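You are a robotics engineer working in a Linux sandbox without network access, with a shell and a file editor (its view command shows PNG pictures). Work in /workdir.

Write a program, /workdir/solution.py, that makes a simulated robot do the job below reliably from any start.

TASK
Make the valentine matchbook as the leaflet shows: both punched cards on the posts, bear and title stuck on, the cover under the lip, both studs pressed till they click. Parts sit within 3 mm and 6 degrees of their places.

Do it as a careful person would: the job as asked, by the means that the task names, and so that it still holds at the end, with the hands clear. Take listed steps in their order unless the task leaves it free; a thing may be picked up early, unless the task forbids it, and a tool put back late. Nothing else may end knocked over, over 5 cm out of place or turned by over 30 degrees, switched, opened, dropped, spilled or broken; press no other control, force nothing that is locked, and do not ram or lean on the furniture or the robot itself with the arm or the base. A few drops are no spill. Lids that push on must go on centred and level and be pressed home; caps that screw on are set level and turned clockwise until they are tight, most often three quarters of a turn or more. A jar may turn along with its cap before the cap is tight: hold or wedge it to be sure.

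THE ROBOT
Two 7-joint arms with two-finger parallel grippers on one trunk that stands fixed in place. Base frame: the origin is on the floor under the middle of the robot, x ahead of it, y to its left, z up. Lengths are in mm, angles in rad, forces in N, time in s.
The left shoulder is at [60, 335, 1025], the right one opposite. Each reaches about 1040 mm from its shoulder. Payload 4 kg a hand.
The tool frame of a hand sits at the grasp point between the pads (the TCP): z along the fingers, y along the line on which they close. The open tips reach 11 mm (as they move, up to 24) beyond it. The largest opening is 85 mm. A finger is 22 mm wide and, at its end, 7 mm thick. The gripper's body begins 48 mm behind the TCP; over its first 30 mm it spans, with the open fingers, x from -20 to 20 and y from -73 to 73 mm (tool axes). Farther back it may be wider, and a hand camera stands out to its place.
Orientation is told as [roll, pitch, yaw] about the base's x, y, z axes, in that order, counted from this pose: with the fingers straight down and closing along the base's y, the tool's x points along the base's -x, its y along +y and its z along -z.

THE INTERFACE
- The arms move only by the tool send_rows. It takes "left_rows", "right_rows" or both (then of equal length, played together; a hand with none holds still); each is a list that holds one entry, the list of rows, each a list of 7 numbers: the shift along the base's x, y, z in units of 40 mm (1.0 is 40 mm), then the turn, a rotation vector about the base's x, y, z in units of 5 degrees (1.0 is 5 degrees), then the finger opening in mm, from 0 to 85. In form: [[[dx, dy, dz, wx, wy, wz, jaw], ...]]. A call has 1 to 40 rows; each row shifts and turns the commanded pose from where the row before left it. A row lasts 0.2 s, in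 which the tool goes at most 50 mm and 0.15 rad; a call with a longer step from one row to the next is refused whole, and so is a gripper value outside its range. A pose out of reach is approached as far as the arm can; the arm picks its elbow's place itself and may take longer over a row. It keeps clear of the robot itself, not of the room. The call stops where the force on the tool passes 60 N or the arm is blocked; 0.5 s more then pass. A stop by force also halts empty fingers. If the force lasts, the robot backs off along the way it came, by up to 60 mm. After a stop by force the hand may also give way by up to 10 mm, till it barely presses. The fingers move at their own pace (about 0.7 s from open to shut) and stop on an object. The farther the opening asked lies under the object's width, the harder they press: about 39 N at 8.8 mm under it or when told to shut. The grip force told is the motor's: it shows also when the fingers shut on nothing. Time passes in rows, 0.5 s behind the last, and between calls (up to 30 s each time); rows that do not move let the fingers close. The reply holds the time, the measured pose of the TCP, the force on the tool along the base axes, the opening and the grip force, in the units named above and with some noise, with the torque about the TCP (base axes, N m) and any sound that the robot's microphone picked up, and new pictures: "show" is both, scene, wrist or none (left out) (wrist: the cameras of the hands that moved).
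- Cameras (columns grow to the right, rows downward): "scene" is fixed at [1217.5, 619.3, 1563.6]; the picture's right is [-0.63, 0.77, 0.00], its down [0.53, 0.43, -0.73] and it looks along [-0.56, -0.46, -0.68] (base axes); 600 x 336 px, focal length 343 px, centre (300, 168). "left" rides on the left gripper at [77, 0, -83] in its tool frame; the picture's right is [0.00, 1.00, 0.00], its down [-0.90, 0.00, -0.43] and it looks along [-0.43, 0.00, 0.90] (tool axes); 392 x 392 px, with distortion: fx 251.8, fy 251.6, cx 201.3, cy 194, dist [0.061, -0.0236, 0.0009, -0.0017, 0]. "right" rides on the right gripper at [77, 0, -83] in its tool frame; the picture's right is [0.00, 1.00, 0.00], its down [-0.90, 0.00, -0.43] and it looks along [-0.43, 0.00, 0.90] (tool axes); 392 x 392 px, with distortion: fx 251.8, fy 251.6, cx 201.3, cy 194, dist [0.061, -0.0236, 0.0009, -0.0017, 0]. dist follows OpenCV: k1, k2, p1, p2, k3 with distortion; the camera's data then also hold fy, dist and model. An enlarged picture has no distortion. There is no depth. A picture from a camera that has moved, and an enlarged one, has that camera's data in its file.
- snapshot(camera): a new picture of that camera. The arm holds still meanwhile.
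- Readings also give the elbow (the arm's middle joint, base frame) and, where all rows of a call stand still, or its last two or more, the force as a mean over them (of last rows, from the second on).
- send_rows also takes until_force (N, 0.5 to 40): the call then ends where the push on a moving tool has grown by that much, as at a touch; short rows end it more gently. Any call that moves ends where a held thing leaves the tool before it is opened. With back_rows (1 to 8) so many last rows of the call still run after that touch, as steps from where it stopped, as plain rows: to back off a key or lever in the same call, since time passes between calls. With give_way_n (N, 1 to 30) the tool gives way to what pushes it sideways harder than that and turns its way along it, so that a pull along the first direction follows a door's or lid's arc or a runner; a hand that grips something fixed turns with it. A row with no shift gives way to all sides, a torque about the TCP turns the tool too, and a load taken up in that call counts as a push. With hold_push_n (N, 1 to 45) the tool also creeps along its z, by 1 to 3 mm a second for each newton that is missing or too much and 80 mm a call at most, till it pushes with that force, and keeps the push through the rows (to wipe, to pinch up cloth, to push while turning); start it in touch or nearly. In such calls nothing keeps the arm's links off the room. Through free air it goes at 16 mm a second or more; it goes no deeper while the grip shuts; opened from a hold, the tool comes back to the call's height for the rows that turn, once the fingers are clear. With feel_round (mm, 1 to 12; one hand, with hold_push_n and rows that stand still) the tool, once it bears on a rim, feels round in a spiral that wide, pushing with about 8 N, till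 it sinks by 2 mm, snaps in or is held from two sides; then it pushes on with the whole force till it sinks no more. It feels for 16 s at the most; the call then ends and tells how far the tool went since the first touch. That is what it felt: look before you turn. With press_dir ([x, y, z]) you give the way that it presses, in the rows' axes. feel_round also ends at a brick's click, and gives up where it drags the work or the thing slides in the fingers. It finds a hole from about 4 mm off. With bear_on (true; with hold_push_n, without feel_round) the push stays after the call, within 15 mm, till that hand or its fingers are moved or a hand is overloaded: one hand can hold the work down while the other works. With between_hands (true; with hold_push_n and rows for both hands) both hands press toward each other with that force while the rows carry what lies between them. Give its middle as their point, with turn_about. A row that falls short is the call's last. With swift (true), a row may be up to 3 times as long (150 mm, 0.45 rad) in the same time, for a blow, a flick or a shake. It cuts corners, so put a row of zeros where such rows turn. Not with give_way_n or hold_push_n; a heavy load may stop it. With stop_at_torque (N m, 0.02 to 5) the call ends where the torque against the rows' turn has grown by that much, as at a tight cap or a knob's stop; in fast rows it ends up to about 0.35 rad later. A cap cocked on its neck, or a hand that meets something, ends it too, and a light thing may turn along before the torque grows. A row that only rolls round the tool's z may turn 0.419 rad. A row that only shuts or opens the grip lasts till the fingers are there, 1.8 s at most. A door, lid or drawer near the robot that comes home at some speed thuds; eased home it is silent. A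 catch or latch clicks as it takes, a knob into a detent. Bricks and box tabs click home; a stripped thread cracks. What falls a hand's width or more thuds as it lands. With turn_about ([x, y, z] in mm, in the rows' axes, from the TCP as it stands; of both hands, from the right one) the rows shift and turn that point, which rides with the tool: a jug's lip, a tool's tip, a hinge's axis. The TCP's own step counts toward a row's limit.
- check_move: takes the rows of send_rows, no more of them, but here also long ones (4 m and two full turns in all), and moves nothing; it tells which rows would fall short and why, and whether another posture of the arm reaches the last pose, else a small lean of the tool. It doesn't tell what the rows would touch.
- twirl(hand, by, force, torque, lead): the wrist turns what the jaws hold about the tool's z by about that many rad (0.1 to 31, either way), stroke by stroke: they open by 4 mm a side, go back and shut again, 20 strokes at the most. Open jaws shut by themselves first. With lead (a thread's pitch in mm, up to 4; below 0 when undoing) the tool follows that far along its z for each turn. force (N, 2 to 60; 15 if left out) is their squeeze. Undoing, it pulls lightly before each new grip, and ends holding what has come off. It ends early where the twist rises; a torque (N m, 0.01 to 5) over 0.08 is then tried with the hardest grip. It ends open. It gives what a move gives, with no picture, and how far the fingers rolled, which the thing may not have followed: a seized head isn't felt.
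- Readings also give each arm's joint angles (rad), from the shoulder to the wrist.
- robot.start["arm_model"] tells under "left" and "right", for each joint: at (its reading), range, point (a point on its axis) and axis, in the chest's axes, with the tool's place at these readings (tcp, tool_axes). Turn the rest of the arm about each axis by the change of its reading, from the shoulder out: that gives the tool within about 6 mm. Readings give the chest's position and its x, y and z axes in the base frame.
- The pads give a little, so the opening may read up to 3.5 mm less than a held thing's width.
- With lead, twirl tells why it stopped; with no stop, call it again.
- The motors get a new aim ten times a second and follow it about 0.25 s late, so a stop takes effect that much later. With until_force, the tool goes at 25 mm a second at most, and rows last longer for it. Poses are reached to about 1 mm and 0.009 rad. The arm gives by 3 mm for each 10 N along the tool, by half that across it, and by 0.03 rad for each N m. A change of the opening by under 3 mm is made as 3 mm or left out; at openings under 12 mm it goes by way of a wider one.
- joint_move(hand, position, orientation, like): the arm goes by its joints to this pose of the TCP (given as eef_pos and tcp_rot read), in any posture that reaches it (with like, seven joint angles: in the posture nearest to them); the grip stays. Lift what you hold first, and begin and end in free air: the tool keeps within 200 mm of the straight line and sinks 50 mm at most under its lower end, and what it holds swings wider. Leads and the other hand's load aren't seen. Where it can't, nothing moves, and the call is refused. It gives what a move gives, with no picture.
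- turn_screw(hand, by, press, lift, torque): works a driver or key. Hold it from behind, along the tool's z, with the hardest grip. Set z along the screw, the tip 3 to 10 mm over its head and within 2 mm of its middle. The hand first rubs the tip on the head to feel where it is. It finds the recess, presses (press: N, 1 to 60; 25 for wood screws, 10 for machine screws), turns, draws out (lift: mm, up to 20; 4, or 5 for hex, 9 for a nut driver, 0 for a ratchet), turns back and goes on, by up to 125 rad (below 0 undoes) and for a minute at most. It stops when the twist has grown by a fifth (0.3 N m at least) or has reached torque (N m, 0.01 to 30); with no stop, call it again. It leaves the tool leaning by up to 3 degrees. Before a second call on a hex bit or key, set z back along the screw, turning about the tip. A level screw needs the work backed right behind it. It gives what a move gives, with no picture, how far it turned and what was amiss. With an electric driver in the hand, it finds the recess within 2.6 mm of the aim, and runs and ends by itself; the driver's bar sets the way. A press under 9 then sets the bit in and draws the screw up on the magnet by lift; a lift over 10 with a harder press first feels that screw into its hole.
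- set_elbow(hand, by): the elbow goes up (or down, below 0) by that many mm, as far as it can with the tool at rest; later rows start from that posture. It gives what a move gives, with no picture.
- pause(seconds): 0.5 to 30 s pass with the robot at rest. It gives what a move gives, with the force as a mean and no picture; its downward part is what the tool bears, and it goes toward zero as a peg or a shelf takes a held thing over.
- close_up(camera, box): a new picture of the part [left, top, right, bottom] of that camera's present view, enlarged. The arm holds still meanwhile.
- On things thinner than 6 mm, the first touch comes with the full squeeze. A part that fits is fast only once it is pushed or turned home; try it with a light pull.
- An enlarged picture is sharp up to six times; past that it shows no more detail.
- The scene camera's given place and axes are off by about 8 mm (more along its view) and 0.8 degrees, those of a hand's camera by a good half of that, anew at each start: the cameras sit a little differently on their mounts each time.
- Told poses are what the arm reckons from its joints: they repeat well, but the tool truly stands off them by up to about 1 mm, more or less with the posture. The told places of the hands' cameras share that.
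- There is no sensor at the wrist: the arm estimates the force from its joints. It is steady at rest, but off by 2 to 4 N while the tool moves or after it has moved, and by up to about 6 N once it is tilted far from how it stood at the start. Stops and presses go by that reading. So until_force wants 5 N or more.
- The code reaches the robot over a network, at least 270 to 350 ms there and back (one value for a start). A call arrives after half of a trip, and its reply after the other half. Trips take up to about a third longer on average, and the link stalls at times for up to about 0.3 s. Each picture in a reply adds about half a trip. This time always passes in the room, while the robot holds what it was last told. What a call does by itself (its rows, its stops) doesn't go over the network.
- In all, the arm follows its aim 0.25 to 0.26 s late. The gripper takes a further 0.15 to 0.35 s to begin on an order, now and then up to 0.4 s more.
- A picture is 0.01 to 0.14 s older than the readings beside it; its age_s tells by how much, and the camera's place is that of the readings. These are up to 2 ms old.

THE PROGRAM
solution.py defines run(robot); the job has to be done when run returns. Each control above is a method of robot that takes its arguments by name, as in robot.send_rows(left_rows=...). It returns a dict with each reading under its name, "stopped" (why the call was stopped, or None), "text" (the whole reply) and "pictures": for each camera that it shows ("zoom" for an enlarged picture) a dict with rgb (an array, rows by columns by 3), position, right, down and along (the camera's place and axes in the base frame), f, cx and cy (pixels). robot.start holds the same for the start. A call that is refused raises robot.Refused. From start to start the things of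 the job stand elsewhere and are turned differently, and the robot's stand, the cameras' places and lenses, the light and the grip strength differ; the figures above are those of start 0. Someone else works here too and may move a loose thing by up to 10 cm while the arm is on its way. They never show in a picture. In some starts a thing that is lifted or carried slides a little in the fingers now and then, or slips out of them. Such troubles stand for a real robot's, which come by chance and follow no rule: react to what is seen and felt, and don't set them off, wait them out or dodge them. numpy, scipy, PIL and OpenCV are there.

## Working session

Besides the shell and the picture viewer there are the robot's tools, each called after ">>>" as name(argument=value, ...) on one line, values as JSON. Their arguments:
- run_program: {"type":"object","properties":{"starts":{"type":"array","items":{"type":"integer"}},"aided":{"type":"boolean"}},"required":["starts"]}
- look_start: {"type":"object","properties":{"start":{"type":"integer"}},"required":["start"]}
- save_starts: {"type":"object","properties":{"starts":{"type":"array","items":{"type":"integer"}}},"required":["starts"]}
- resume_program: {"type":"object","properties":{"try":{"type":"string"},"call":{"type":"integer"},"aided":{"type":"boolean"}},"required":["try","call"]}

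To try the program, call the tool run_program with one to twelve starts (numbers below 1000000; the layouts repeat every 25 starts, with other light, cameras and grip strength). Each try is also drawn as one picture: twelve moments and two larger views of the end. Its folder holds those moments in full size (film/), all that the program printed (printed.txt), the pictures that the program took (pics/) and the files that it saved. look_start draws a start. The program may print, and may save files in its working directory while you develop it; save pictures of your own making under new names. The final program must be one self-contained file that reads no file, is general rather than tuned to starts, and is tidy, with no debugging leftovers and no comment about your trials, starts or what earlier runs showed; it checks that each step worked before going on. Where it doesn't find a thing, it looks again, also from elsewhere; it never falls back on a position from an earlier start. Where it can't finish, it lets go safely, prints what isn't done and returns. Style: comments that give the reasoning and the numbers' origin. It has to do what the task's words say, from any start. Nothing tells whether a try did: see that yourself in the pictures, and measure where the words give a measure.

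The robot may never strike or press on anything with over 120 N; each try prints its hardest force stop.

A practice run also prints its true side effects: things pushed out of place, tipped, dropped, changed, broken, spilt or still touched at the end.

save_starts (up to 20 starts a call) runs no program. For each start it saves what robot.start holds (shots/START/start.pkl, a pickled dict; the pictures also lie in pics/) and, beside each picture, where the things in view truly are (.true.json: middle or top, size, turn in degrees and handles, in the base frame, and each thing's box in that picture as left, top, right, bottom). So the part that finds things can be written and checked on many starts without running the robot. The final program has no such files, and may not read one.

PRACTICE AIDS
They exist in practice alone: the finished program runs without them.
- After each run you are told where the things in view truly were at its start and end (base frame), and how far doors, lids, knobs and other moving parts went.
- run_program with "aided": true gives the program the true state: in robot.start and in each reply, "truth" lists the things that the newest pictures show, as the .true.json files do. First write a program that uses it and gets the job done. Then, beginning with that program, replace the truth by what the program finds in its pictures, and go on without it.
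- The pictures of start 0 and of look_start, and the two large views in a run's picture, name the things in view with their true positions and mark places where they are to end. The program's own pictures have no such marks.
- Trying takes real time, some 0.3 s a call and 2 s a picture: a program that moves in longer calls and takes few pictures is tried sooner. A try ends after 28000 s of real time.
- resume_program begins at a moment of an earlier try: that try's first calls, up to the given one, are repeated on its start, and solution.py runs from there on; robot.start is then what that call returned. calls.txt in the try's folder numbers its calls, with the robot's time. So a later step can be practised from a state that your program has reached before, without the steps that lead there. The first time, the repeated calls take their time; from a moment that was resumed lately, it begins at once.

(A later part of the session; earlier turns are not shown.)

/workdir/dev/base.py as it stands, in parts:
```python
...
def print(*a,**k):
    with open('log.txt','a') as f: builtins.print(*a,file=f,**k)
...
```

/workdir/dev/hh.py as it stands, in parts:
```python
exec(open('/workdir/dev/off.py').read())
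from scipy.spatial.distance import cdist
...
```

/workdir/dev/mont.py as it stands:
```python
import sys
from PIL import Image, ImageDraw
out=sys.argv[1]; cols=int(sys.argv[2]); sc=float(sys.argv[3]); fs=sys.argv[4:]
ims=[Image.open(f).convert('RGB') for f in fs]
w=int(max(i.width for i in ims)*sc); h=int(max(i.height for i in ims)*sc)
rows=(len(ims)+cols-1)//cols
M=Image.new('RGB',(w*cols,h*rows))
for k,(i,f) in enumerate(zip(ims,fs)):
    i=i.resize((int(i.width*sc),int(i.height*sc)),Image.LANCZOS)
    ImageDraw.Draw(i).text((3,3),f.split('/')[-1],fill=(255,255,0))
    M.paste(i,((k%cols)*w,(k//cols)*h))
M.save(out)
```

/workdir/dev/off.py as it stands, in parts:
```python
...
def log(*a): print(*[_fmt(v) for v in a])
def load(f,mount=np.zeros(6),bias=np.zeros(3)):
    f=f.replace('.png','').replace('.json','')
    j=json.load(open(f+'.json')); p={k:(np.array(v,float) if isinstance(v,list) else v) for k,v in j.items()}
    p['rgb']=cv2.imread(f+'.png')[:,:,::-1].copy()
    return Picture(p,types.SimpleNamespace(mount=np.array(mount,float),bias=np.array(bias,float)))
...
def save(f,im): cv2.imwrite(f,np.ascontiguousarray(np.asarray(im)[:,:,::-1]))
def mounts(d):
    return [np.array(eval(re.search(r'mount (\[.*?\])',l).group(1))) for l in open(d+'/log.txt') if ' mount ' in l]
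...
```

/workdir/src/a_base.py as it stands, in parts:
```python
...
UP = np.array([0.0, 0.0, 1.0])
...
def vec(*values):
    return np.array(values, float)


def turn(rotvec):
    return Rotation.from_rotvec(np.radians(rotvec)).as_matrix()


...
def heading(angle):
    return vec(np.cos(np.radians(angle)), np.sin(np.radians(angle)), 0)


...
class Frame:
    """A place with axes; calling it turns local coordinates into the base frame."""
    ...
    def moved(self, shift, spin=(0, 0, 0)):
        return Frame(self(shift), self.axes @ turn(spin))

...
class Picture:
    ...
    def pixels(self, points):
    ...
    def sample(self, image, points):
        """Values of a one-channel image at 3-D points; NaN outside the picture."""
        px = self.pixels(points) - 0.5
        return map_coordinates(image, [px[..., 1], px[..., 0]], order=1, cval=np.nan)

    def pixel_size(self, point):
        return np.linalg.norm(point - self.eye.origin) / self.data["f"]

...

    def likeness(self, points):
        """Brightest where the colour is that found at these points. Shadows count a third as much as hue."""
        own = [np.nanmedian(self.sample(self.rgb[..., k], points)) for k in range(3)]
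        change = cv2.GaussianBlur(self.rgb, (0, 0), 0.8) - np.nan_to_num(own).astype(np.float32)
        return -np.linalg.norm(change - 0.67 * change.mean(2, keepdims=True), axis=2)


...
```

>>> run_program(starts=[0,8,17], aided=true)

```text
start 0: the program crashed; ended at 235 s after 128 calls; force stops 0; side effects: mb card blue is still touched; picture: runs/032_start0/film.png
truly, at the start (base frame, mm): blue punched card middle [675.0, 155.0, 771.0], turned 178.0 degrees; pink punched card middle [675.0, -275.0, 771.0], turned -178.0 degrees; padded bear sticker middle [580.0, 139.0, 771.0], turned -180.0 degrees; padded title sticker middle [580.0, -295.0, 771.0], turned -180.0 degrees; red press stud middle [496.0, -331.0, 757.0], turned -90.0 degrees; red press stud middle [743.0, -141.0, 758.0], turned -2.0 degrees; matchbook wrap lip middle [640.0, 41.0, 768.0], turned to 0.0 degrees (shut 90.0, open 0.0); matchbook wrap front cover middle [640.0, -133.0, 768.0], turned to -0.0 degrees (shut 90.0, open 0.0); matchbook wrap foot fold middle [640.0, 26.0, 768.0], turned to 0.0 degrees (shut 90.0, open 0.0); matchbook wrap spine middle [640.0, -85.0, 768.0], turned to -0.0 degrees (shut 90.0, open 0.0); matchbook wrap middle [640.0, -30.0, 768.0], turned -180.0 degrees; grey project board middle [635.0, -60.0, 760.0], turned -90.0 degrees
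truly, at the end (base frame, mm): blue punched card middle [645.0, -29.0, 785.0], turned 180.0 degrees; pink punched card middle [675.0, -275.0, 770.0], turned -178.0 degrees; padded bear sticker middle [580.0, 139.0, 771.0], turned -180.0 degrees; red press stud middle [743.0, -141.0, 758.0], turned -2.0 degrees; matchbook wrap middle [671.0, -31.0, 768.0], turned 162.0 degrees; grey project board middle [635.0, -60.0, 760.0], turned -90.0 degrees; matchbook wrap spine middle [654.0, -83.0, 769.0], turned to 2.4 degrees (shut 90.0, open 0.0); matchbook wrap front cover middle [640.0, -129.0, 768.0], turned to -2.8 degrees (shut 90.0, open 0.0); matchbook wrap foot fold middle [689.0, 23.0, 768.0], turned to 1.4 degrees (shut 90.0, open 0.0); matchbook wrap lip middle [693.0, 37.0, 769.0], turned to 1.3 degrees (shut 90.0, open 0.0); floral card scrap middle [836.0, -203.0, 756.0], turned -92.0 degrees; decorated library card middle [918.0, -128.0, 765.0], turned -68.0 degrees; black craft mat middle [949.0, -100.0, 753.0], turned -90.0 degrees; scoring board middle [970.0, -87.0, 762.0], turned -89.0 degrees; collage glue jar middle [1012.0, -150.0, 792.0], turned -28.0 degrees; sticker backing middle [825.0, -455.0, 750.0], turned -90.0 degrees
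truly, parts that move: matchbook wrap lip turns from 90 (shut) to 0 (open) degrees: 0 at the start, 0 to 2.5 on the way, 1.3 at the end; matchbook wrap front cover turns from 90 (shut) to 0 (open) degrees: -0 at the start, -19.7 to -0 on the way, -2.8 at the end; matchbook wrap foot fold turns from 90 (shut) to 0 (open) degrees: 0 at the start, 0 to 5.8 on the way, 1.4 at the end; matchbook wrap spine turns from 90 (shut) to 0 (open) degrees: -0 at the start, -11.8 to 2.5 on the way, 2.4 at the end
Traceback (most recent call last):
  File "solution.py", line 900, in run
    arm=j.thread_card(Part(**BLUE))
  File "solution.py", line 683, in thread_card
    raise Failure(f"the {part.name} does not go onto the posts")
<run_path>.Failure: the blue card does not go onto the posts

start 8: the program crashed; ended at 179 s after 78 calls; force stops 0; side effects: none; picture: runs/032_start8/film.png
truly, at the start (base frame, mm): blue punched card middle [675.0, 205.0, 771.0], turned 178.0 degrees; pink punched card middle [675.0, -225.0, 771.0], turned -178.0 degrees; padded bear sticker middle [580.0, 188.0, 771.0], turned 180.0 degrees; padded title sticker middle [580.0, -245.0, 771.0], turned 180.0 degrees; red press stud middle [750.0, 113.0, 758.0], turned -97.0 degrees; red press stud middle [727.0, -226.0, 766.0], turned -27.0 degrees; matchbook wrap front cover middle [640.0, -83.0, 768.0], turned to -0.0 degrees (shut 90.0, open 0.0); matchbook wrap spine middle [640.0, -36.0, 768.0], turned to -0.0 degrees (shut 90.0, open 0.0); matchbook leaflet middle [643.0, 542.0, 883.0], turned -87.0 degrees; matchbook wrap middle [640.0, 20.0, 768.0], turned 180.0 degrees; grey project board middle [635.0, -10.0, 760.0], turned -90.0 degrees; matchbook wrap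 lip middle [640.0, 91.0, 768.0], turned to 0.0 degrees (shut 90.0, open 0.0); matchbook wrap foot fold middle [640.0, 76.0, 768.0], turned to 0.0 degrees (shut 90.0, open 0.0)
truly, at the end (base frame, mm): blue punched card middle [640.0, 22.0, 770.0], turned -180.0 degrees; pink punched card middle [658.0, -108.0, 770.0], turned -179.0 degrees; padded bear sticker middle [580.0, 188.0, 771.0], turned 180.0 degrees; padded title sticker middle [580.0, -245.0, 771.0], turned 180.0 degrees; red press stud middle [750.0, 113.0, 758.0], turned -97.0 degrees; red press stud middle [727.0, -226.0, 766.0], turned -27.0 degrees; matchbook wrap front cover middle [640.0, -84.0, 768.0], turned to -0.1 degrees (shut 90.0, open 0.0); matchbook wrap spine middle [640.0, -36.0, 768.0], turned to 0.1 degrees (shut 90.0, open 0.0); grey project board middle [635.0, -10.0, 760.0], turned -90.0 degrees; matchbook wrap middle [640.0, 20.0, 768.0], turned -180.0 degrees; matchbook wrap foot fold middle [640.0, 76.0, 769.0], turned to 0.1 degrees (shut 90.0, open 0.0); matchbook wrap lip middle [640.0, 91.0, 769.0], turned to 0.0 degrees (shut 90.0, open 0.0); floral card scrap middle [836.0, -154.0, 756.0], turned -92.0 degrees; decorated library card middle [918.0, -78.0, 765.0], turned -68.0 degrees; black craft mat middle [949.0, -51.0, 753.0], turned -90.0 degrees; scoring board middle [970.0, -37.0, 762.0], turned -89.0 degrees
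truly, parts that move: matchbook wrap front cover turns from 90 (shut) to 0 (open) degrees: -0 at the start, -0.1 to -0 on the way, -0.1 at the end; matchbook wrap spine turns from 90 (shut) to 0 (open) degrees: -0 at the start, -0 to 0.1 on the way, 0.1 at the end; matchbook wrap lip turns from 90 (shut) to 0 (open) degrees: 0 at the start, 0 to 0 on the way, 0 at the end; matchbook wrap foot fold turns from 90 (shut) to 0 (open) degrees: 0 at the start, 0 to 0.1 on the way, 0.1 at the end
Traceback (most recent call last):
  File "solution.py", line 902, in run
    arm=j.thread_card(Part(**PINK))
  File "solution.py", line 666, in thread_card
    self.travel(arm, carrying(held, place(45)))
    ~~~~~~~~~~~^^^^^^^^^^^^^^^^^^^^^^^^^^^^^^^^
  File "solution.py", line 503, in travel
    raise Failure(f"the {arm.side} hand met something on its way")
<run_path>.Failure: the right hand met something on its way

start 17: the program ran to its end; ended at 393 s after 208 calls; force stops 0; side effects: mb book lip is still touched; picture: runs/032_start17/film.png
truly, at the start (base frame, mm): blue punched card middle [675.0, 155.0, 771.0], turned 178.0 degrees; pink punched card middle [675.0, -275.0, 771.0], turned -178.0 degrees; padded bear sticker middle [580.0, 138.0, 771.0], turned 180.0 degrees; padded title sticker middle [580.0, -295.0, 771.0], turned 180.0 degrees; red press stud middle [521.0, -173.0, 758.0], turned -173.0 degrees; red press stud middle [585.0, -190.0, 765.0], turned 88.0 degrees; matchbook wrap front cover middle [640.0, -133.0, 768.0], turned to -0.0 degrees (shut 90.0, open 0.0); matchbook wrap spine middle [640.0, -86.0, 768.0], turned to -0.0 degrees (shut 90.0, open 0.0); grey project board middle [635.0, -60.0, 760.0], turned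 -90.0 degrees; matchbook wrap middle [640.0, -30.0, 768.0], turned 180.0 degrees; matchbook leaflet middle [610.0, 484.0, 883.0], turned -90.0 degrees; matchbook wrap foot fold middle [640.0, 26.0, 768.0], turned to 0.0 degrees (shut 90.0, open 0.0); matchbook wrap lip middle [640.0, 41.0, 768.0], turned to 0.0 degrees (shut 90.0, open 0.0); floral card scrap middle [836.0, -204.0, 756.0], turned -92.0 degrees
truly, at the end (base frame, mm): blue punched card middle [642.0, -28.0, 770.0], turned -180.0 degrees; padded bear sticker middle [642.0, -38.0, 773.0], turned -180.0 degrees; padded title sticker middle [580.0, -295.0, 771.0], turned 180.0 degrees; red press stud middle [521.0, -173.0, 758.0], turned -173.0 degrees; red press stud middle [585.0, -191.0, 765.0], turned 88.0 degrees; matchbook wrap foot fold middle [641.0, 22.0, 772.0], turned to 84.3 degrees (shut 90.0, open 0.0); matchbook wrap lip middle [641.0, 11.0, 776.0], turned to 97.4 degrees (shut 90.0, open 0.0); matchbook wrap front cover middle [642.0, -39.0, 775.0], turned to 93.2 degrees (shut 90.0, open 0.0); matchbook wrap middle [642.0, -31.0, 768.0], turned -180.0 degrees; grey project board middle [635.0, -60.0, 760.0], turned -90.0 degrees; matchbook wrap spine middle [642.0, -83.0, 772.0], turned to 87.0 degrees (shut 90.0, open 0.0); floral card scrap middle [836.0, -204.0, 756.0], turned -92.0 degrees; decorated library card middle [918.0, -128.0, 765.0], turned -68.0 degrees; envelope cutout middle [913.0, 135.0, 757.0], turned -90.0 degrees; black craft mat middle [949.0, -101.0, 753.0], turned -90.0 degrees; black jar lid middle [963.0, 58.0, 769.0], turned -89.0 degrees
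truly, parts that move: matchbook wrap front cover turns from 90 (shut) to 0 (open) degrees: -0 at the start, -0 to 95.5 on the way, 93.2 at the end; matchbook wrap spine turns from 90 (shut) to 0 (open) degrees: -0 at the start, -1.2 to 118.7 on the way, 87 at the end; matchbook wrap foot fold turns from 90 (shut) to 0 (open) degrees: 0 at the start, -0.5 to 110.4 on the way, 84.3 at the end; matchbook wrap lip turns from 90 (shut) to 0 (open) degrees: 0 at the start, 0 to 97.6 on the way, 97.4 at the end
```

```bash
cd /workdir; grep -vE "view|mount|unwound|survey|name" runs/032_start0/log.txt | cut -c1-200 | tail -42; echo; grep -vE "view|mount|unwound|survey|name" runs/032_start8/log.txt | cut -c1-200 | tail -8;  grep -E "HINGE|held" runs/032_start17/log.txt | cut -c1-90 | sed -n '5,7p;12,30p'
```

```text
51.0 rest right [-52.0, 28.0, -66.0, 76.0, 25.0, 91.0, 79.0]
87.9 felt <[638.95, -30.42, 769.82] y-0.09 t0.0> 769.20 [-0.1, 2.7, 7.0]
95.2 rest left [-54.0, 31.0, -74.0, 77.0, 30.0, 93.0, 74.0]
95.2 CHECKPOINT setup
123.2 locate blue card <[34.23, 185.17, 1.67] y-1.93 t0.1> 0.83 1.00
130.6 gripped left [0.0, -20.0, 0.0] 58.00 17.80 [0.47, -0.14, 0.66]
135.3 card <[-0.51, 0.28, -0.06] y-0.16 t1.0> [0.09, 0.96, -0.16] 0.81
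139.8 book <[-1.49, -0.01, 0.15] y-0.44 t0.0> 41
139.8 card <[0.1, -0.07, -0.05] y0.04 t0.3> [-0.01, -0.26, 0.04] 0.63
146.4 above [1.08, 40.3, 12.01]
148.4 card <[-0.34, 0.3, -0.01] y0.24 t1.0> [0.98, -0.16, 0.24] 0.67
148.4 holes [0.73, 40.3, 10.29]
152.6 card <[-0.25, 0.13, 0.48] y0.00 t0.4> [0.02, 0.39, 0.0] 0.75
156.9 book <[2.09, -0.17, -0.18] y-2.62 t0.0> 37
156.9 card <[-0.26, -0.13, -0.05] y-0.02 t0.2> [0.01, -0.22, -0.02] 0.70
163.2 above [-0.48, 40.94, 9.88]
165.2 card <[-0.01, 0.01, -0.11] y0.12 t0.8> [-0.15, -0.75, 0.12] 0.67
165.2 holes [-0.3, 40.7, 8.34]
169.4 card <[0.44, -0.03, -0.23] y0.00 t0.3> [0.0, 0.31, 0.0] 0.74
173.6 book <[4.5, -0.32, -0.09] y-3.43 t0.0> 33
173.6 card <[-0.18, -0.01, 0.05] y-0.03 t0.3> [0.03, 0.25, -0.03] 0.70
180.0 above [-0.49, 40.82, 9.93]
182.0 card <[-0.28, -0.21, -0.05] y0.06 t0.1> [0.05, -0.1, 0.06] 0.65
182.0 holes [-0.07, 40.12, 7.77]
186.2 card <[0.2, -0.11, -0.03] y0.11 t0.5> [-0.02, -0.46, 0.11] 0.75
190.5 book <[4.98, -0.3, 0.28] y0.09 t0.0> 39
190.5 card <[-0.38, 0.18, -0.09] y-0.00 t0.6> [-0.02, -0.59, -0.0] 0.63
196.8 above [-2.18, 41.46, 10.08]
198.9 card <[0.19, -0.01, 0.06] y0.19 t3.1> [3.07, 0.43, 0.17] 0.68
198.9 holes [-1.82, 40.95, 9.17]
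203.1 card <[0.2, 0.26, 0.82] y-0.02 t1.3> [1.01, 0.77, -0.02] 0.74
207.4 book <[4.7, -0.3, 0.0] y0.11 t0.0> 39
207.4 card <[-0.04, -0.48, -0.05] y-0.01 t0.2> [-0.0, -0.23, -0.01] 0.67
213.6 above [-0.06, 40.77, 9.62]
215.7 card <[-0.41, 0.03, -0.08] y0.03 t0.4> [-0.07, -0.43, 0.03] 0.68
215.7 holes [-0.41, 41.13, 7.91]
219.8 card <[-0.17, 0.17, -0.45] y0.09 t0.1> [0.05, 0.06, 0.09] 0.73
224.0 book <[4.72, -0.31, 0.03] y0.07 t0.0> 37
224.0 card <[-0.24, -0.19, 0.04] y-0.02 t0.2> [0.03, 0.15, -0.02] 0.73
230.2 above [-0.38, 41.37, 10.58]
232.3 card <[0.34, 0.22, -0.03] y0.03 t0.3> [0.25, -0.18, 0.03] 0.76
232.3 holes [0.53, 41.32, 7.68]

150.4 card <[-0.25, 0.06, 0.01] y-0.07 t0.7> [0.68, -0.06, -0.07] 0.69
150.4 holes [-0.43, 43.18, 4.98]
155.0 book <[-0.21, 0.0, -0.25] y0.33 t0.0> 95
155.0 card <[-0.25, -0.1, -0.28] y0.22 t0.3> [0.28, 0.11, 0.22] 0.93
164.0 rest left [-54.0, 30.0, -71.0, 77.0, 28.0, 92.0, 77.0]
166.7 locate pink card <[35.76, -244.6, 1.59] y2.02 t0.1> 0.82 1.00
174.1 gripped right [0.0, -10.0, 0.0] 58.00 17.20 [-0.15, -0.15, 0.5]
178.5    REPLY right stopped in row 8 (right hand): the held thing left the tool; the commanded pose is now the measured one q [8.0, 64.0, -48.0, 51.0, 45.0, 81.0, 46.0] tool [654.3, -80.5, 847.7]
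299.8    HINGE (-22, 102) spine -0.6 cover 80.4 foot 0.5 lip -0.0 | [641.0, -31.0, 768.0] 
302.3    HINGE (-22, 116) spine -1.2 cover 95.5 foot 0.5 lip -0.0 | [641.0, -31.0, 768.0] 
305.2    HINGE (50, 44) spine 45.3 cover 49.1 foot 0.5 lip -0.0 | [641.0, -31.0, 768.0] y-
333.3 cover held [0.72, 4.95, 4.04] [-3.0, -0.5, 11.2]
333.3    HINGE cover down spine 87.7 cover 93.5 foot 0.5 lip -0.0 | [641.0, -31.0, 768.0] 
344.4    HINGE (0, 0) spine 88.0 cover 93.2 foot 0.5 lip -0.0 | [641.0, -31.0, 768.0] y-17
350.0    HINGE (118, 8) spine 88.1 cover 93.0 foot 110.4 lip 8.9 | [641.0, -31.0, 768.0] y
353.0    HINGE (77, 3) spine 88.2 cover 93.0 foot 75.7 lip 2.4 | [641.0, -31.0, 768.0] y-1
356.4    HINGE (77, 3) spine 88.2 cover 92.9 foot 68.4 lip 10.5 | [641.0, -31.0, 768.0] y-
360.1    HINGE (0, 85) spine 88.3 cover 92.8 foot -0.5 lip 83.8 | [641.0, -30.0, 768.0] y-
363.0    HINGE (50, 35) spine 88.4 cover 92.8 foot 36.6 lip 48.0 | [641.0, -30.0, 768.0] y
365.9    HINGE (50, 35) spine 88.4 cover 92.8 foot 39.6 lip 46.7 | [641.0, -30.0, 768.0] y
369.2    HINGE (70, 70) spine 88.4 cover 92.7 foot 67.3 lip 67.3 | [641.0, -30.0, 768.0] y
371.5    HINGE (81, 81) spine 88.5 cover 92.7 foot 84.0 lip 69.9 | [641.0, -30.0, 768.0] y
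375.0    HINGE (81, 81) spine 88.5 cover 92.6 foot 76.0 lip 77.6 | [641.0, -30.0, 768.0] y
378.3    HINGE (85, 85) spine 88.6 cover 92.6 foot 84.9 lip 81.3 | [641.0, -30.0, 768.0] y
384.4 lip held [-22.47, 43.24, 5.5] [1.3, -0.5, 7.7]
384.4    HINGE lip down spine 88.6 cover 92.5 foot 84.2 lip 97.6 | [641.0, -30.0, 768.0] y
387.3    HINGE let go spine 87.0 cover 93.2 foot 84.3 lip 97.5 | [641.0, -31.0, 768.0] y-1
```

View /workdir/runs/032_start0/film.png

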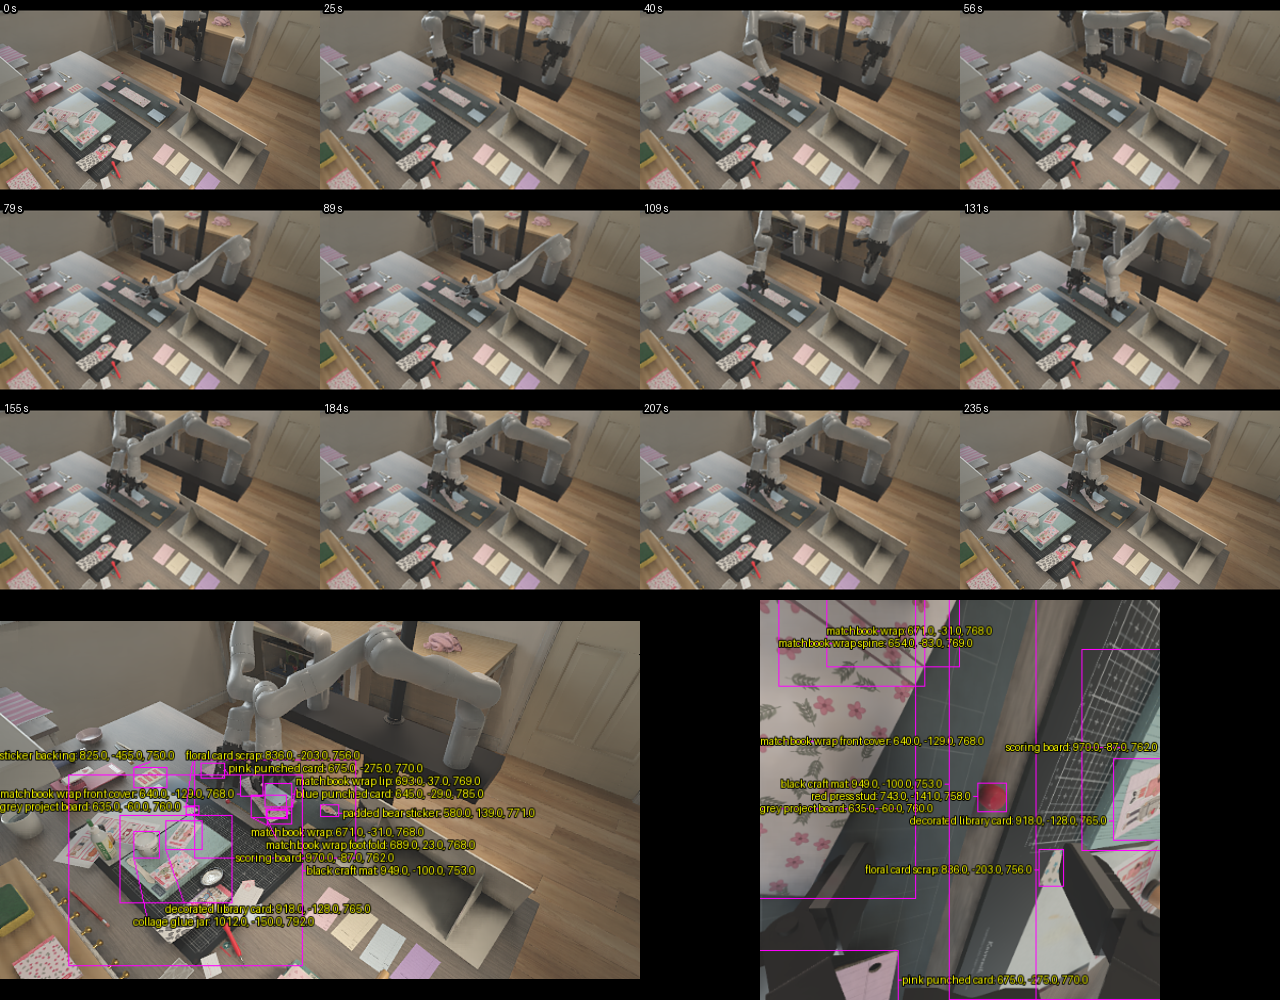

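```bash
cd /workdir; F=""; for s in 0 8 17; do d=runs/032_start$s; F="$F $(ls $d/pics/*_right.png | sed -n '3,5p') $(ls $d/pics/*_zoom.png | sed -n '9,12p')"; done; echo $F; python3 dev/mont.py /tmp/a.png 7 0.7 $F; grep name runs/032_start0/log.txt | cut -c1-330
```

```text
runs/032_start0/pics/055_right.png runs/032_start0/pics/058_right.png runs/032_start0/pics/060_right.png runs/032_start0/pics/063_zoom.png runs/032_start0/pics/065_zoom.png runs/032_start0/pics/068_zoom.png runs/032_start0/pics/076_zoom.png runs/032_start8/pics/052_right.png runs/032_start8/pics/055_right.png runs/032_start8/pics/057_right.png runs/032_start8/pics/060_zoom.png runs/032_start8/pics/062_zoom.png runs/032_start8/pics/065_zoom.png runs/032_start8/pics/073_zoom.png runs/032_start17/pics/055_right.png runs/032_start17/pics/058_right.png runs/032_start17/pics/060_right.png runs/032_start17/pics/063_zoom.png runs/032_start17/pics/065_zoom.png runs/032_start17/pics/068_zoom.png runs/032_start17/pics/076_zoom.png
103.2 {'name': 'red press stud', 'centre': [743.0, -141.0, 758.0], 'size': [14.0, 14.0, 16.0], 'yaw': -2.0, 'tilt': 0, 'foot_top_z': [750.0, 766.0]}
```

View /tmp/a.png

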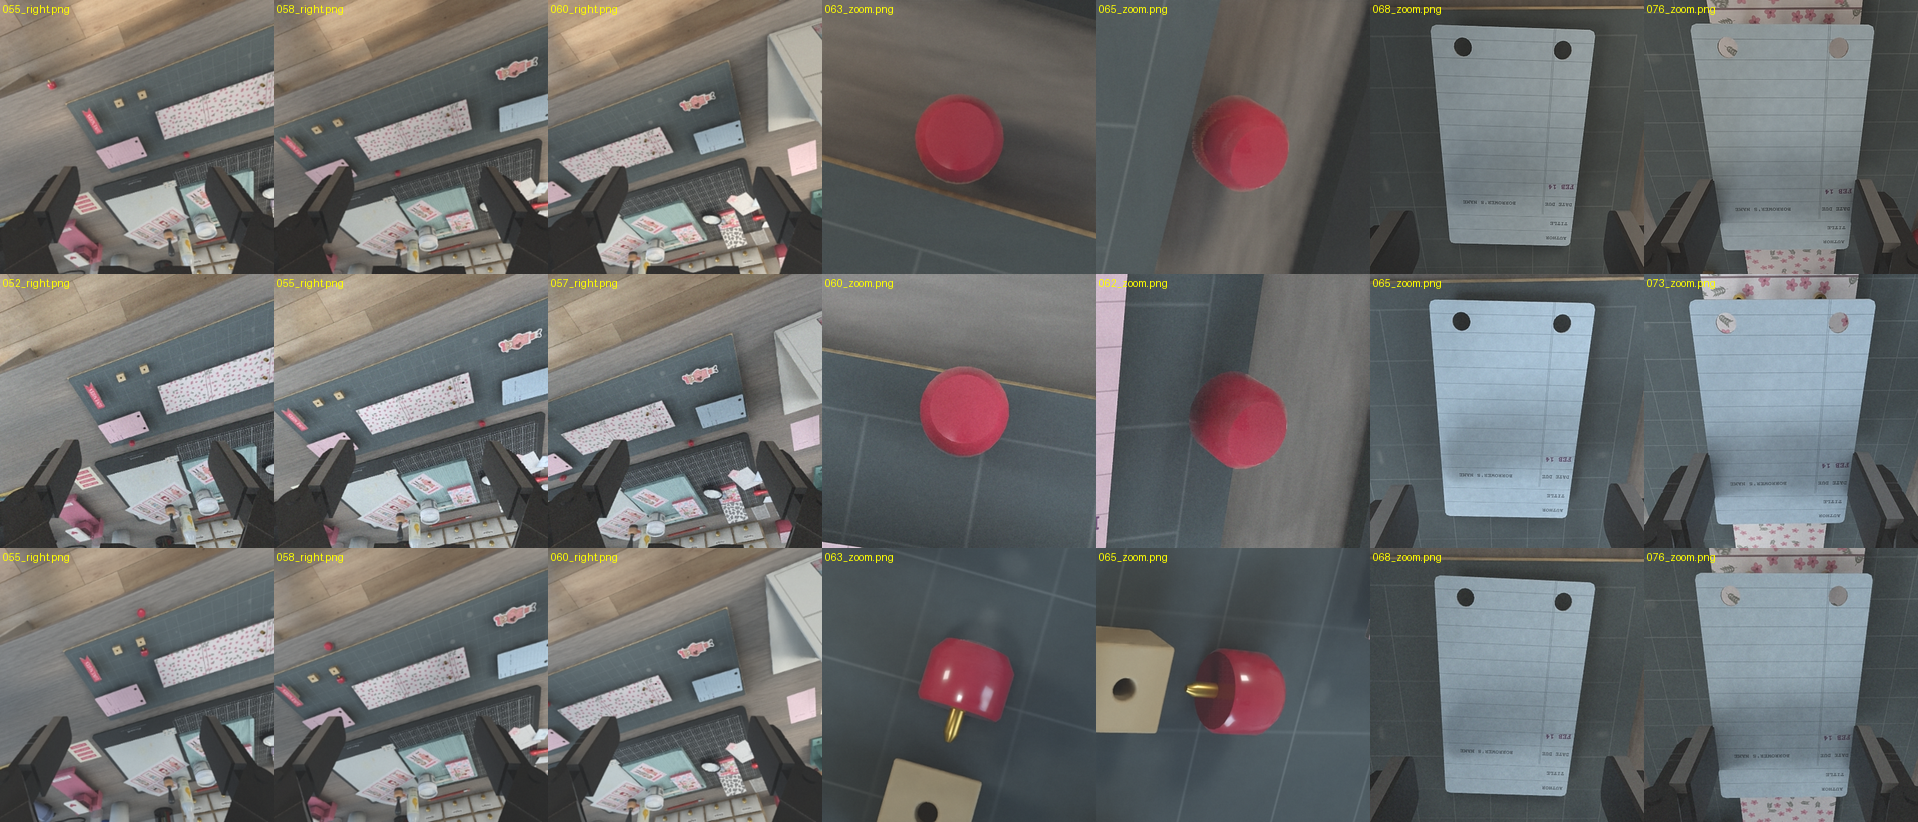

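```bash
cd /workdir; cat > /tmp/t.py <<'P'
exec(open('/workdir/dev/off.py').read())
import matplotlib; matplotlib.use('Agg'); import matplotlib.pyplot as plt
fs=['032_start0/pics/055_right','032_start0/pics/065_zoom','032_start8/pics/062_zoom','032_start17/pics/063_zoom','032_start17/pics/065_zoom','031_start6/pics/230_zoom','031_start6/pics/231_zoom','032_start8/pics/052_right']
fig,ax=plt.subplots(2,4,figsize=(20,10))
for a,f in zip(ax.flat,fs):
    p=load('runs/'+f); c=cv2.GaussianBlur(p.rgb,(0,0),0.8); r,g=c[...,0],c[...,1]
    im=a.imshow((r-g)/(r+g+20),vmin=0,vmax=0.6,cmap='nipy_spectral'); a.set_title(f)
plt.colorbar(im); plt.tight_layout(); plt.savefig('/tmp/a.png',dpi=80)
P
python3 /tmp/t.py; grep name runs/032_start*/log.txt | cut -c1-200
```

```text
runs/032_start0/log.txt:103.2 {'name': 'red press stud', 'centre': [743.0, -141.0, 758.0], 'size': [14.0, 14.0, 16.0], 'yaw': -2.0, 'tilt': 0, 'foot_top_z': [750.0, 766.0]}
runs/032_start17/log.txt:104.4 {'name': 'red press stud', 'centre': [585.0, -190.0, 765.0], 'size': [14.0, 14.0, 16.0], 'yaw': 88.0, 'tilt': 90, 'foot_top_z': [756.0, 774.0]}
runs/032_start8/log.txt:106.6 {'name': 'red press stud', 'centre': [727.0, -226.0, 766.0], 'size': [14.0, 14.0, 16.0], 'yaw': -27.0, 'tilt': 0, 'foot_top_z': [758.0, 774.0]}Traceback (most recent call last):
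  File "/tmp/t.py", line 2, in <module>
    import matplotlib; matplotlib.use('Agg'); import matplotlib.pyplot as plt
    ^^^^^^^^^^^^^^^^^
ModuleNotFoundError: No module named 'matplotlib'
```

```bash
cd /workdir; cat > /tmp/t.py <<'P'
exec(open('/workdir/dev/off.py').read())
fs=['032_start0/pics/055_right','032_start0/pics/065_zoom','032_start8/pics/062_zoom','032_start17/pics/063_zoom','032_start17/pics/065_zoom','031_start6/pics/230_zoom','031_start6/pics/231_zoom','032_start8/pics/052_right']
ims=[]
pal=np.array([(0,0,0),(40,40,90),(0,90,200),(0,180,180),(0,200,0),(230,230,0),(255,130,0),(255,0,0),(255,0,255),(255,255,255)],np.uint8)
for f in fs:
    p=load('runs/'+f); c=cv2.GaussianBlur(p.rgb,(0,0),0.8); r,g=c[...,0],c[...,1]
    v=(r-g)/(r+g+20); ims.append(pal[np.clip((v-0.1)/0.05,0,9).astype(int)])
save('/tmp/a.png',np.vstack([np.hstack(ims[:4]),np.hstack(ims[4:])]))
print('black<.15 navy<.2 blue<.25 teal<.3 green<.35 yellow<.4 orange<.45 red<.5 magenta<.55 white')
P
python3 /tmp/t.py
```

```text
black<.15 navy<.2 blue<.25 teal<.3 green<.35 yellow<.4 orange<.45 red<.5 magenta<.55 white
```

View /tmp/a.png

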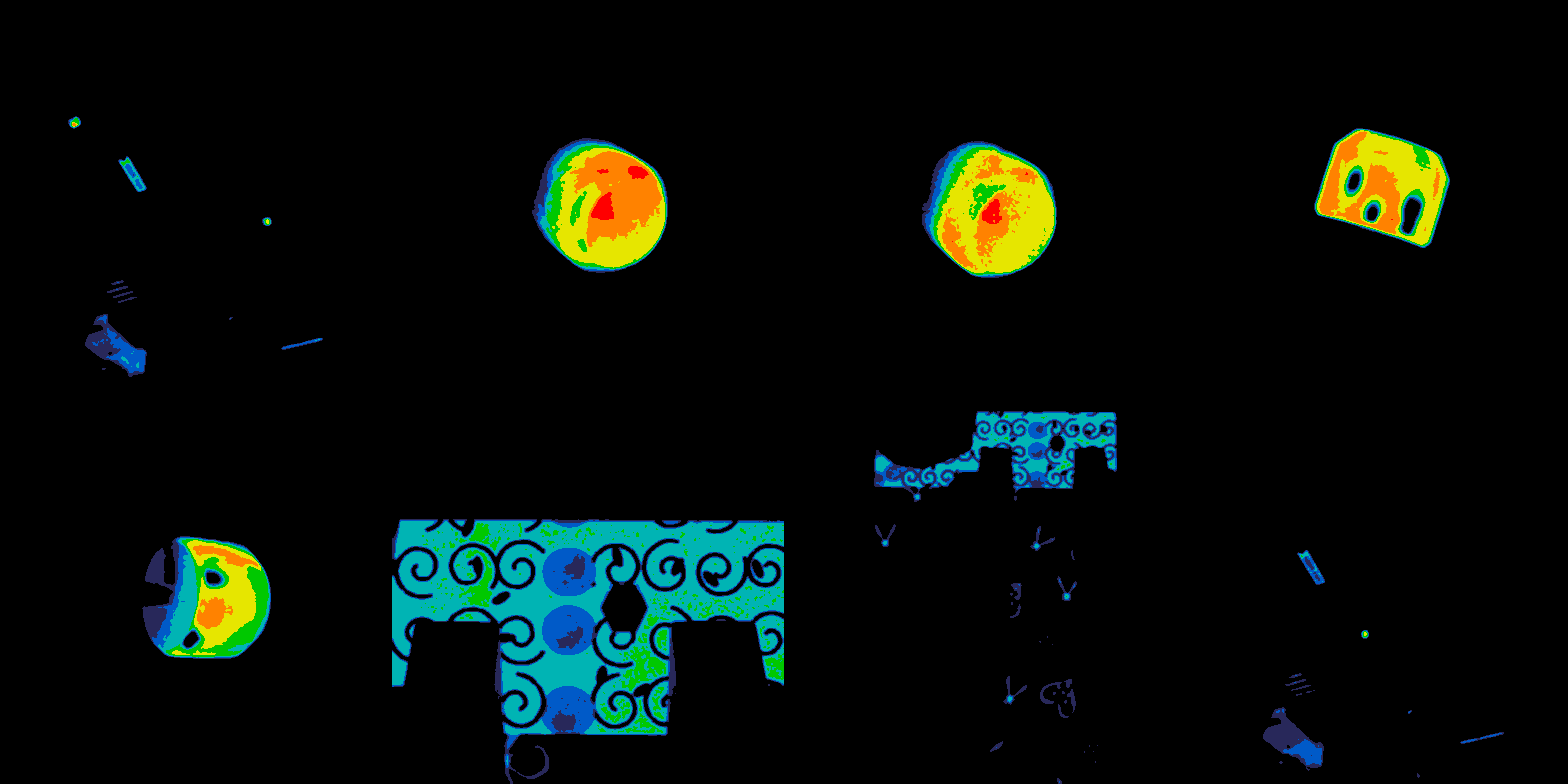

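```bash
cd /workdir; cat > src/f_studs.py <<'P'


# ---------------------------------------------------------------- studs

# A stud's frame lies in the middle of its head, z pointing away from the pin. Rims: radius and height.
HEAD = np.array([radius * heading(a) + z * UP for radius, z in ((7, -5), (7, 2), (5.4, 5)) for a in range(0, 360, 15)])
PIN = vec(0, 0, -11)                        # the pin's point
ROUND = np.array([heading(a)[:2] for a in range(0, 360, 15)]).T


def silhouette(picture, point, reach):
    """How far the red head near a point extends in 24 directions, in pixels. None if there is no head."""
    redness, pixel = picture.redness(), picture.pixel_size(point)
    for level in (0.15, 0.23, 0.31):        # the higher levels part it from the paler lip and title
        _, labels, stats, centres = cv2.connectedComponentsWithStats((redness > level).astype(np.uint8))
        miss = np.linalg.norm(centres - picture.pixels(point), axis=1) * pixel
        likely = (miss < reach) & (stats[:, 4] * pixel ** 2 > 70) & (stats[:, 2:4].max(1) * pixel < 20)
        if likely.any():
            rows, columns = np.nonzero(labels == np.where(likely, miss, np.inf).argmin())
            return (np.c_[columns, rows] @ ROUND).max(0) + 0.5 * ROUND.sum(0) + 0.3
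    return None


def fit_stud(views, guess, freedom):
    """Fit the head to (picture, silhouette) pairs. Gives its frame and the mean misfit in mm."""
    def errors(c):
        head = guess.moved(c[:3], c[3:])(HEAD)
        return np.concatenate([((p.pixels(head) @ ROUND).max(0) - extent) * p.pixel_size(guess.origin)
                               for p, extent in views])

    change = np.zeros(6)
    for weigh in (lambda r: r / 3, tamed):
        change = least_squares(lambda c: np.r_[weigh(errors(c) / 0.3), c / freedom], change, method="lm").x
    return guess.moved(change[:3], change[3:]), np.abs(errors(change)).mean()


def shows_brass(picture, points):
    green, blue = (picture.sample(picture.rgb[..., k], points) for k in (1, 2))
    return np.nanmedian((green - blue) / (green + blue + 20))
P
python3 - <<'P'
s=open('/workdir/src/a_base.py').read()
s=s.replace('''    def likeness(self''','''    def redness(self):
        """About 0.4 on a stud, 0.27 on the lip and the title, under 0.15 on all else near the board."""
        red, green, _ = cv2.split(cv2.GaussianBlur(self.rgb, (0, 0), 0.8))
        return (red - green) / (red + green + 20)

    def likeness(self''')
open('/workdir/src/a_base.py','w').write(s)
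P
cat > /tmp/t.py <<'P'
exec(open('/workdir/dev/off.py').read())
for s,fs,c in ((0,(63,65),(743,-141,761)),(8,(60,62),(727,-226,769)),(17,(63,65),(588,-190,765))):
    d=f'runs/032_start{s}'; m=mounts(d)[0]; c=vec(*c)
    P=[load(f'{d}/pics/{f:03d}_zoom',m) for f in fs]
    V=[(p,silhouette(p,c,12)) for p in P]
    for ax in [(0,0,0),(180,0,0)]+[90*heading(a) for a in range(0,360,90)]:
        f,e=fit_stud(V,Frame(c,turn(ax)),vec(20,20,20,30,30,1))
        pin=f([(0,0,z) for z in np.arange(-10,-5.5,0.5)])
        log(s,np.round(ax),f.origin,f.axes[:,2],e,np.array([shows_brass(p,pin) for p in P]))
P
python3 /tmp/t.py
```

```text
0 [0, 0, 0] [744.5, -140.3, 759.48] [-0.13, 0.02, 0.99] 0.19 [-0.07999999821186066, -0.07000000029802322]
0 [180, 0, 0] [744.87, -140.35, 756.85] [0.13, -0.02, -0.99] 0.18 [-0.09000000357627869, -0.09000000357627869]
0 [90.0, 0.0, 0.0] [744.94, -140.98, 758.06] [-0.06, -0.98, -0.2] 0.49 [0.029999999329447746, 0.029999999329447746]
0 [0.0, 90.0, 0.0] [744.92, -140.51, 758.77] [0.99, -0.08, -0.1] 0.50 [0.019999999552965164, -0.05000000074505806]
0 [-90.0, 0.0, 0.0] [744.77, -139.88, 758.21] [-0.05, 0.97, 0.24] 0.47 [0.0, -0.07999999821186066]
0 [-0.0, -90.0, 0.0] [744.37, -140.05, 757.63] [-0.82, 0.48, 0.3] 0.39 [0.009999999776482582, -0.09000000357627869]
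8 [0, 0, 0] [728.64, -226.1, 767.03] [-0.14, 0.04, 0.99] 0.19 [-0.11999999731779099, -0.07000000029802322]
8 [180, 0, 0] [729.03, -226.21, 764.39] [0.14, -0.04, -0.99] 0.18 [-0.11999999731779099, -0.10999999940395355]
8 [90.0, 0.0, 0.0] [728.47, -226.26, 766.55] [-0.31, -0.9, -0.3] 0.45 [-0.029999999329447746, 0.009999999776482582]
8 [0.0, 90.0, 0.0] [728.74, -226.13, 766.66] [0.97, -0.1, -0.21] 0.52 [-0.029999999329447746, -0.07000000029802322]
8 [-90.0, 0.0, 0.0] [728.9, -225.83, 765.74] [0.09, 0.98, 0.19] 0.48 [-0.029999999329447746, -0.10000000149011612]
8 [-0.0, -90.0, 0.0] [728.6, -225.92, 765.09] [-0.77, 0.56, 0.3] 0.41 [0.009999999776482582, -0.11999999731779099]
17 [0, 0, 0] [586.84, -190.48, 765.56] [-0.13, 0.24, 0.96] 0.37 [-0.11999999731779099, 0.009999999776482582]
17 [180, 0, 0] [587.23, -191.15, 762.64] [0.11, -0.21, -0.97] 0.37 [-0.10999999940395355, -0.10999999940395355]
17 [90.0, 0.0, 0.0] [586.86, -191.26, 765.15] [-0.01, -0.95, 0.31] 0.53 [-0.019999999552965164, -0.019999999552965164]
17 [0.0, 90.0, 0.0] [587.91, -190.78, 764.02] [0.99, -0.03, 0.15] 0.24 [0.25999999046325684, 0.20000000298023224]
17 [-90.0, 0.0, 0.0] [587.75, -190.46, 763.39] [-0.3, 0.95, -0.1] 0.52 [-0.03999999910593033, -0.07000000029802322]
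17 [-0.0, -90.0, 0.0] [586.99, -190.89, 763.68] [-1.0, -0.02, -0.06] 0.38 [-0.019999999552965164, -0.07000000029802322]
```

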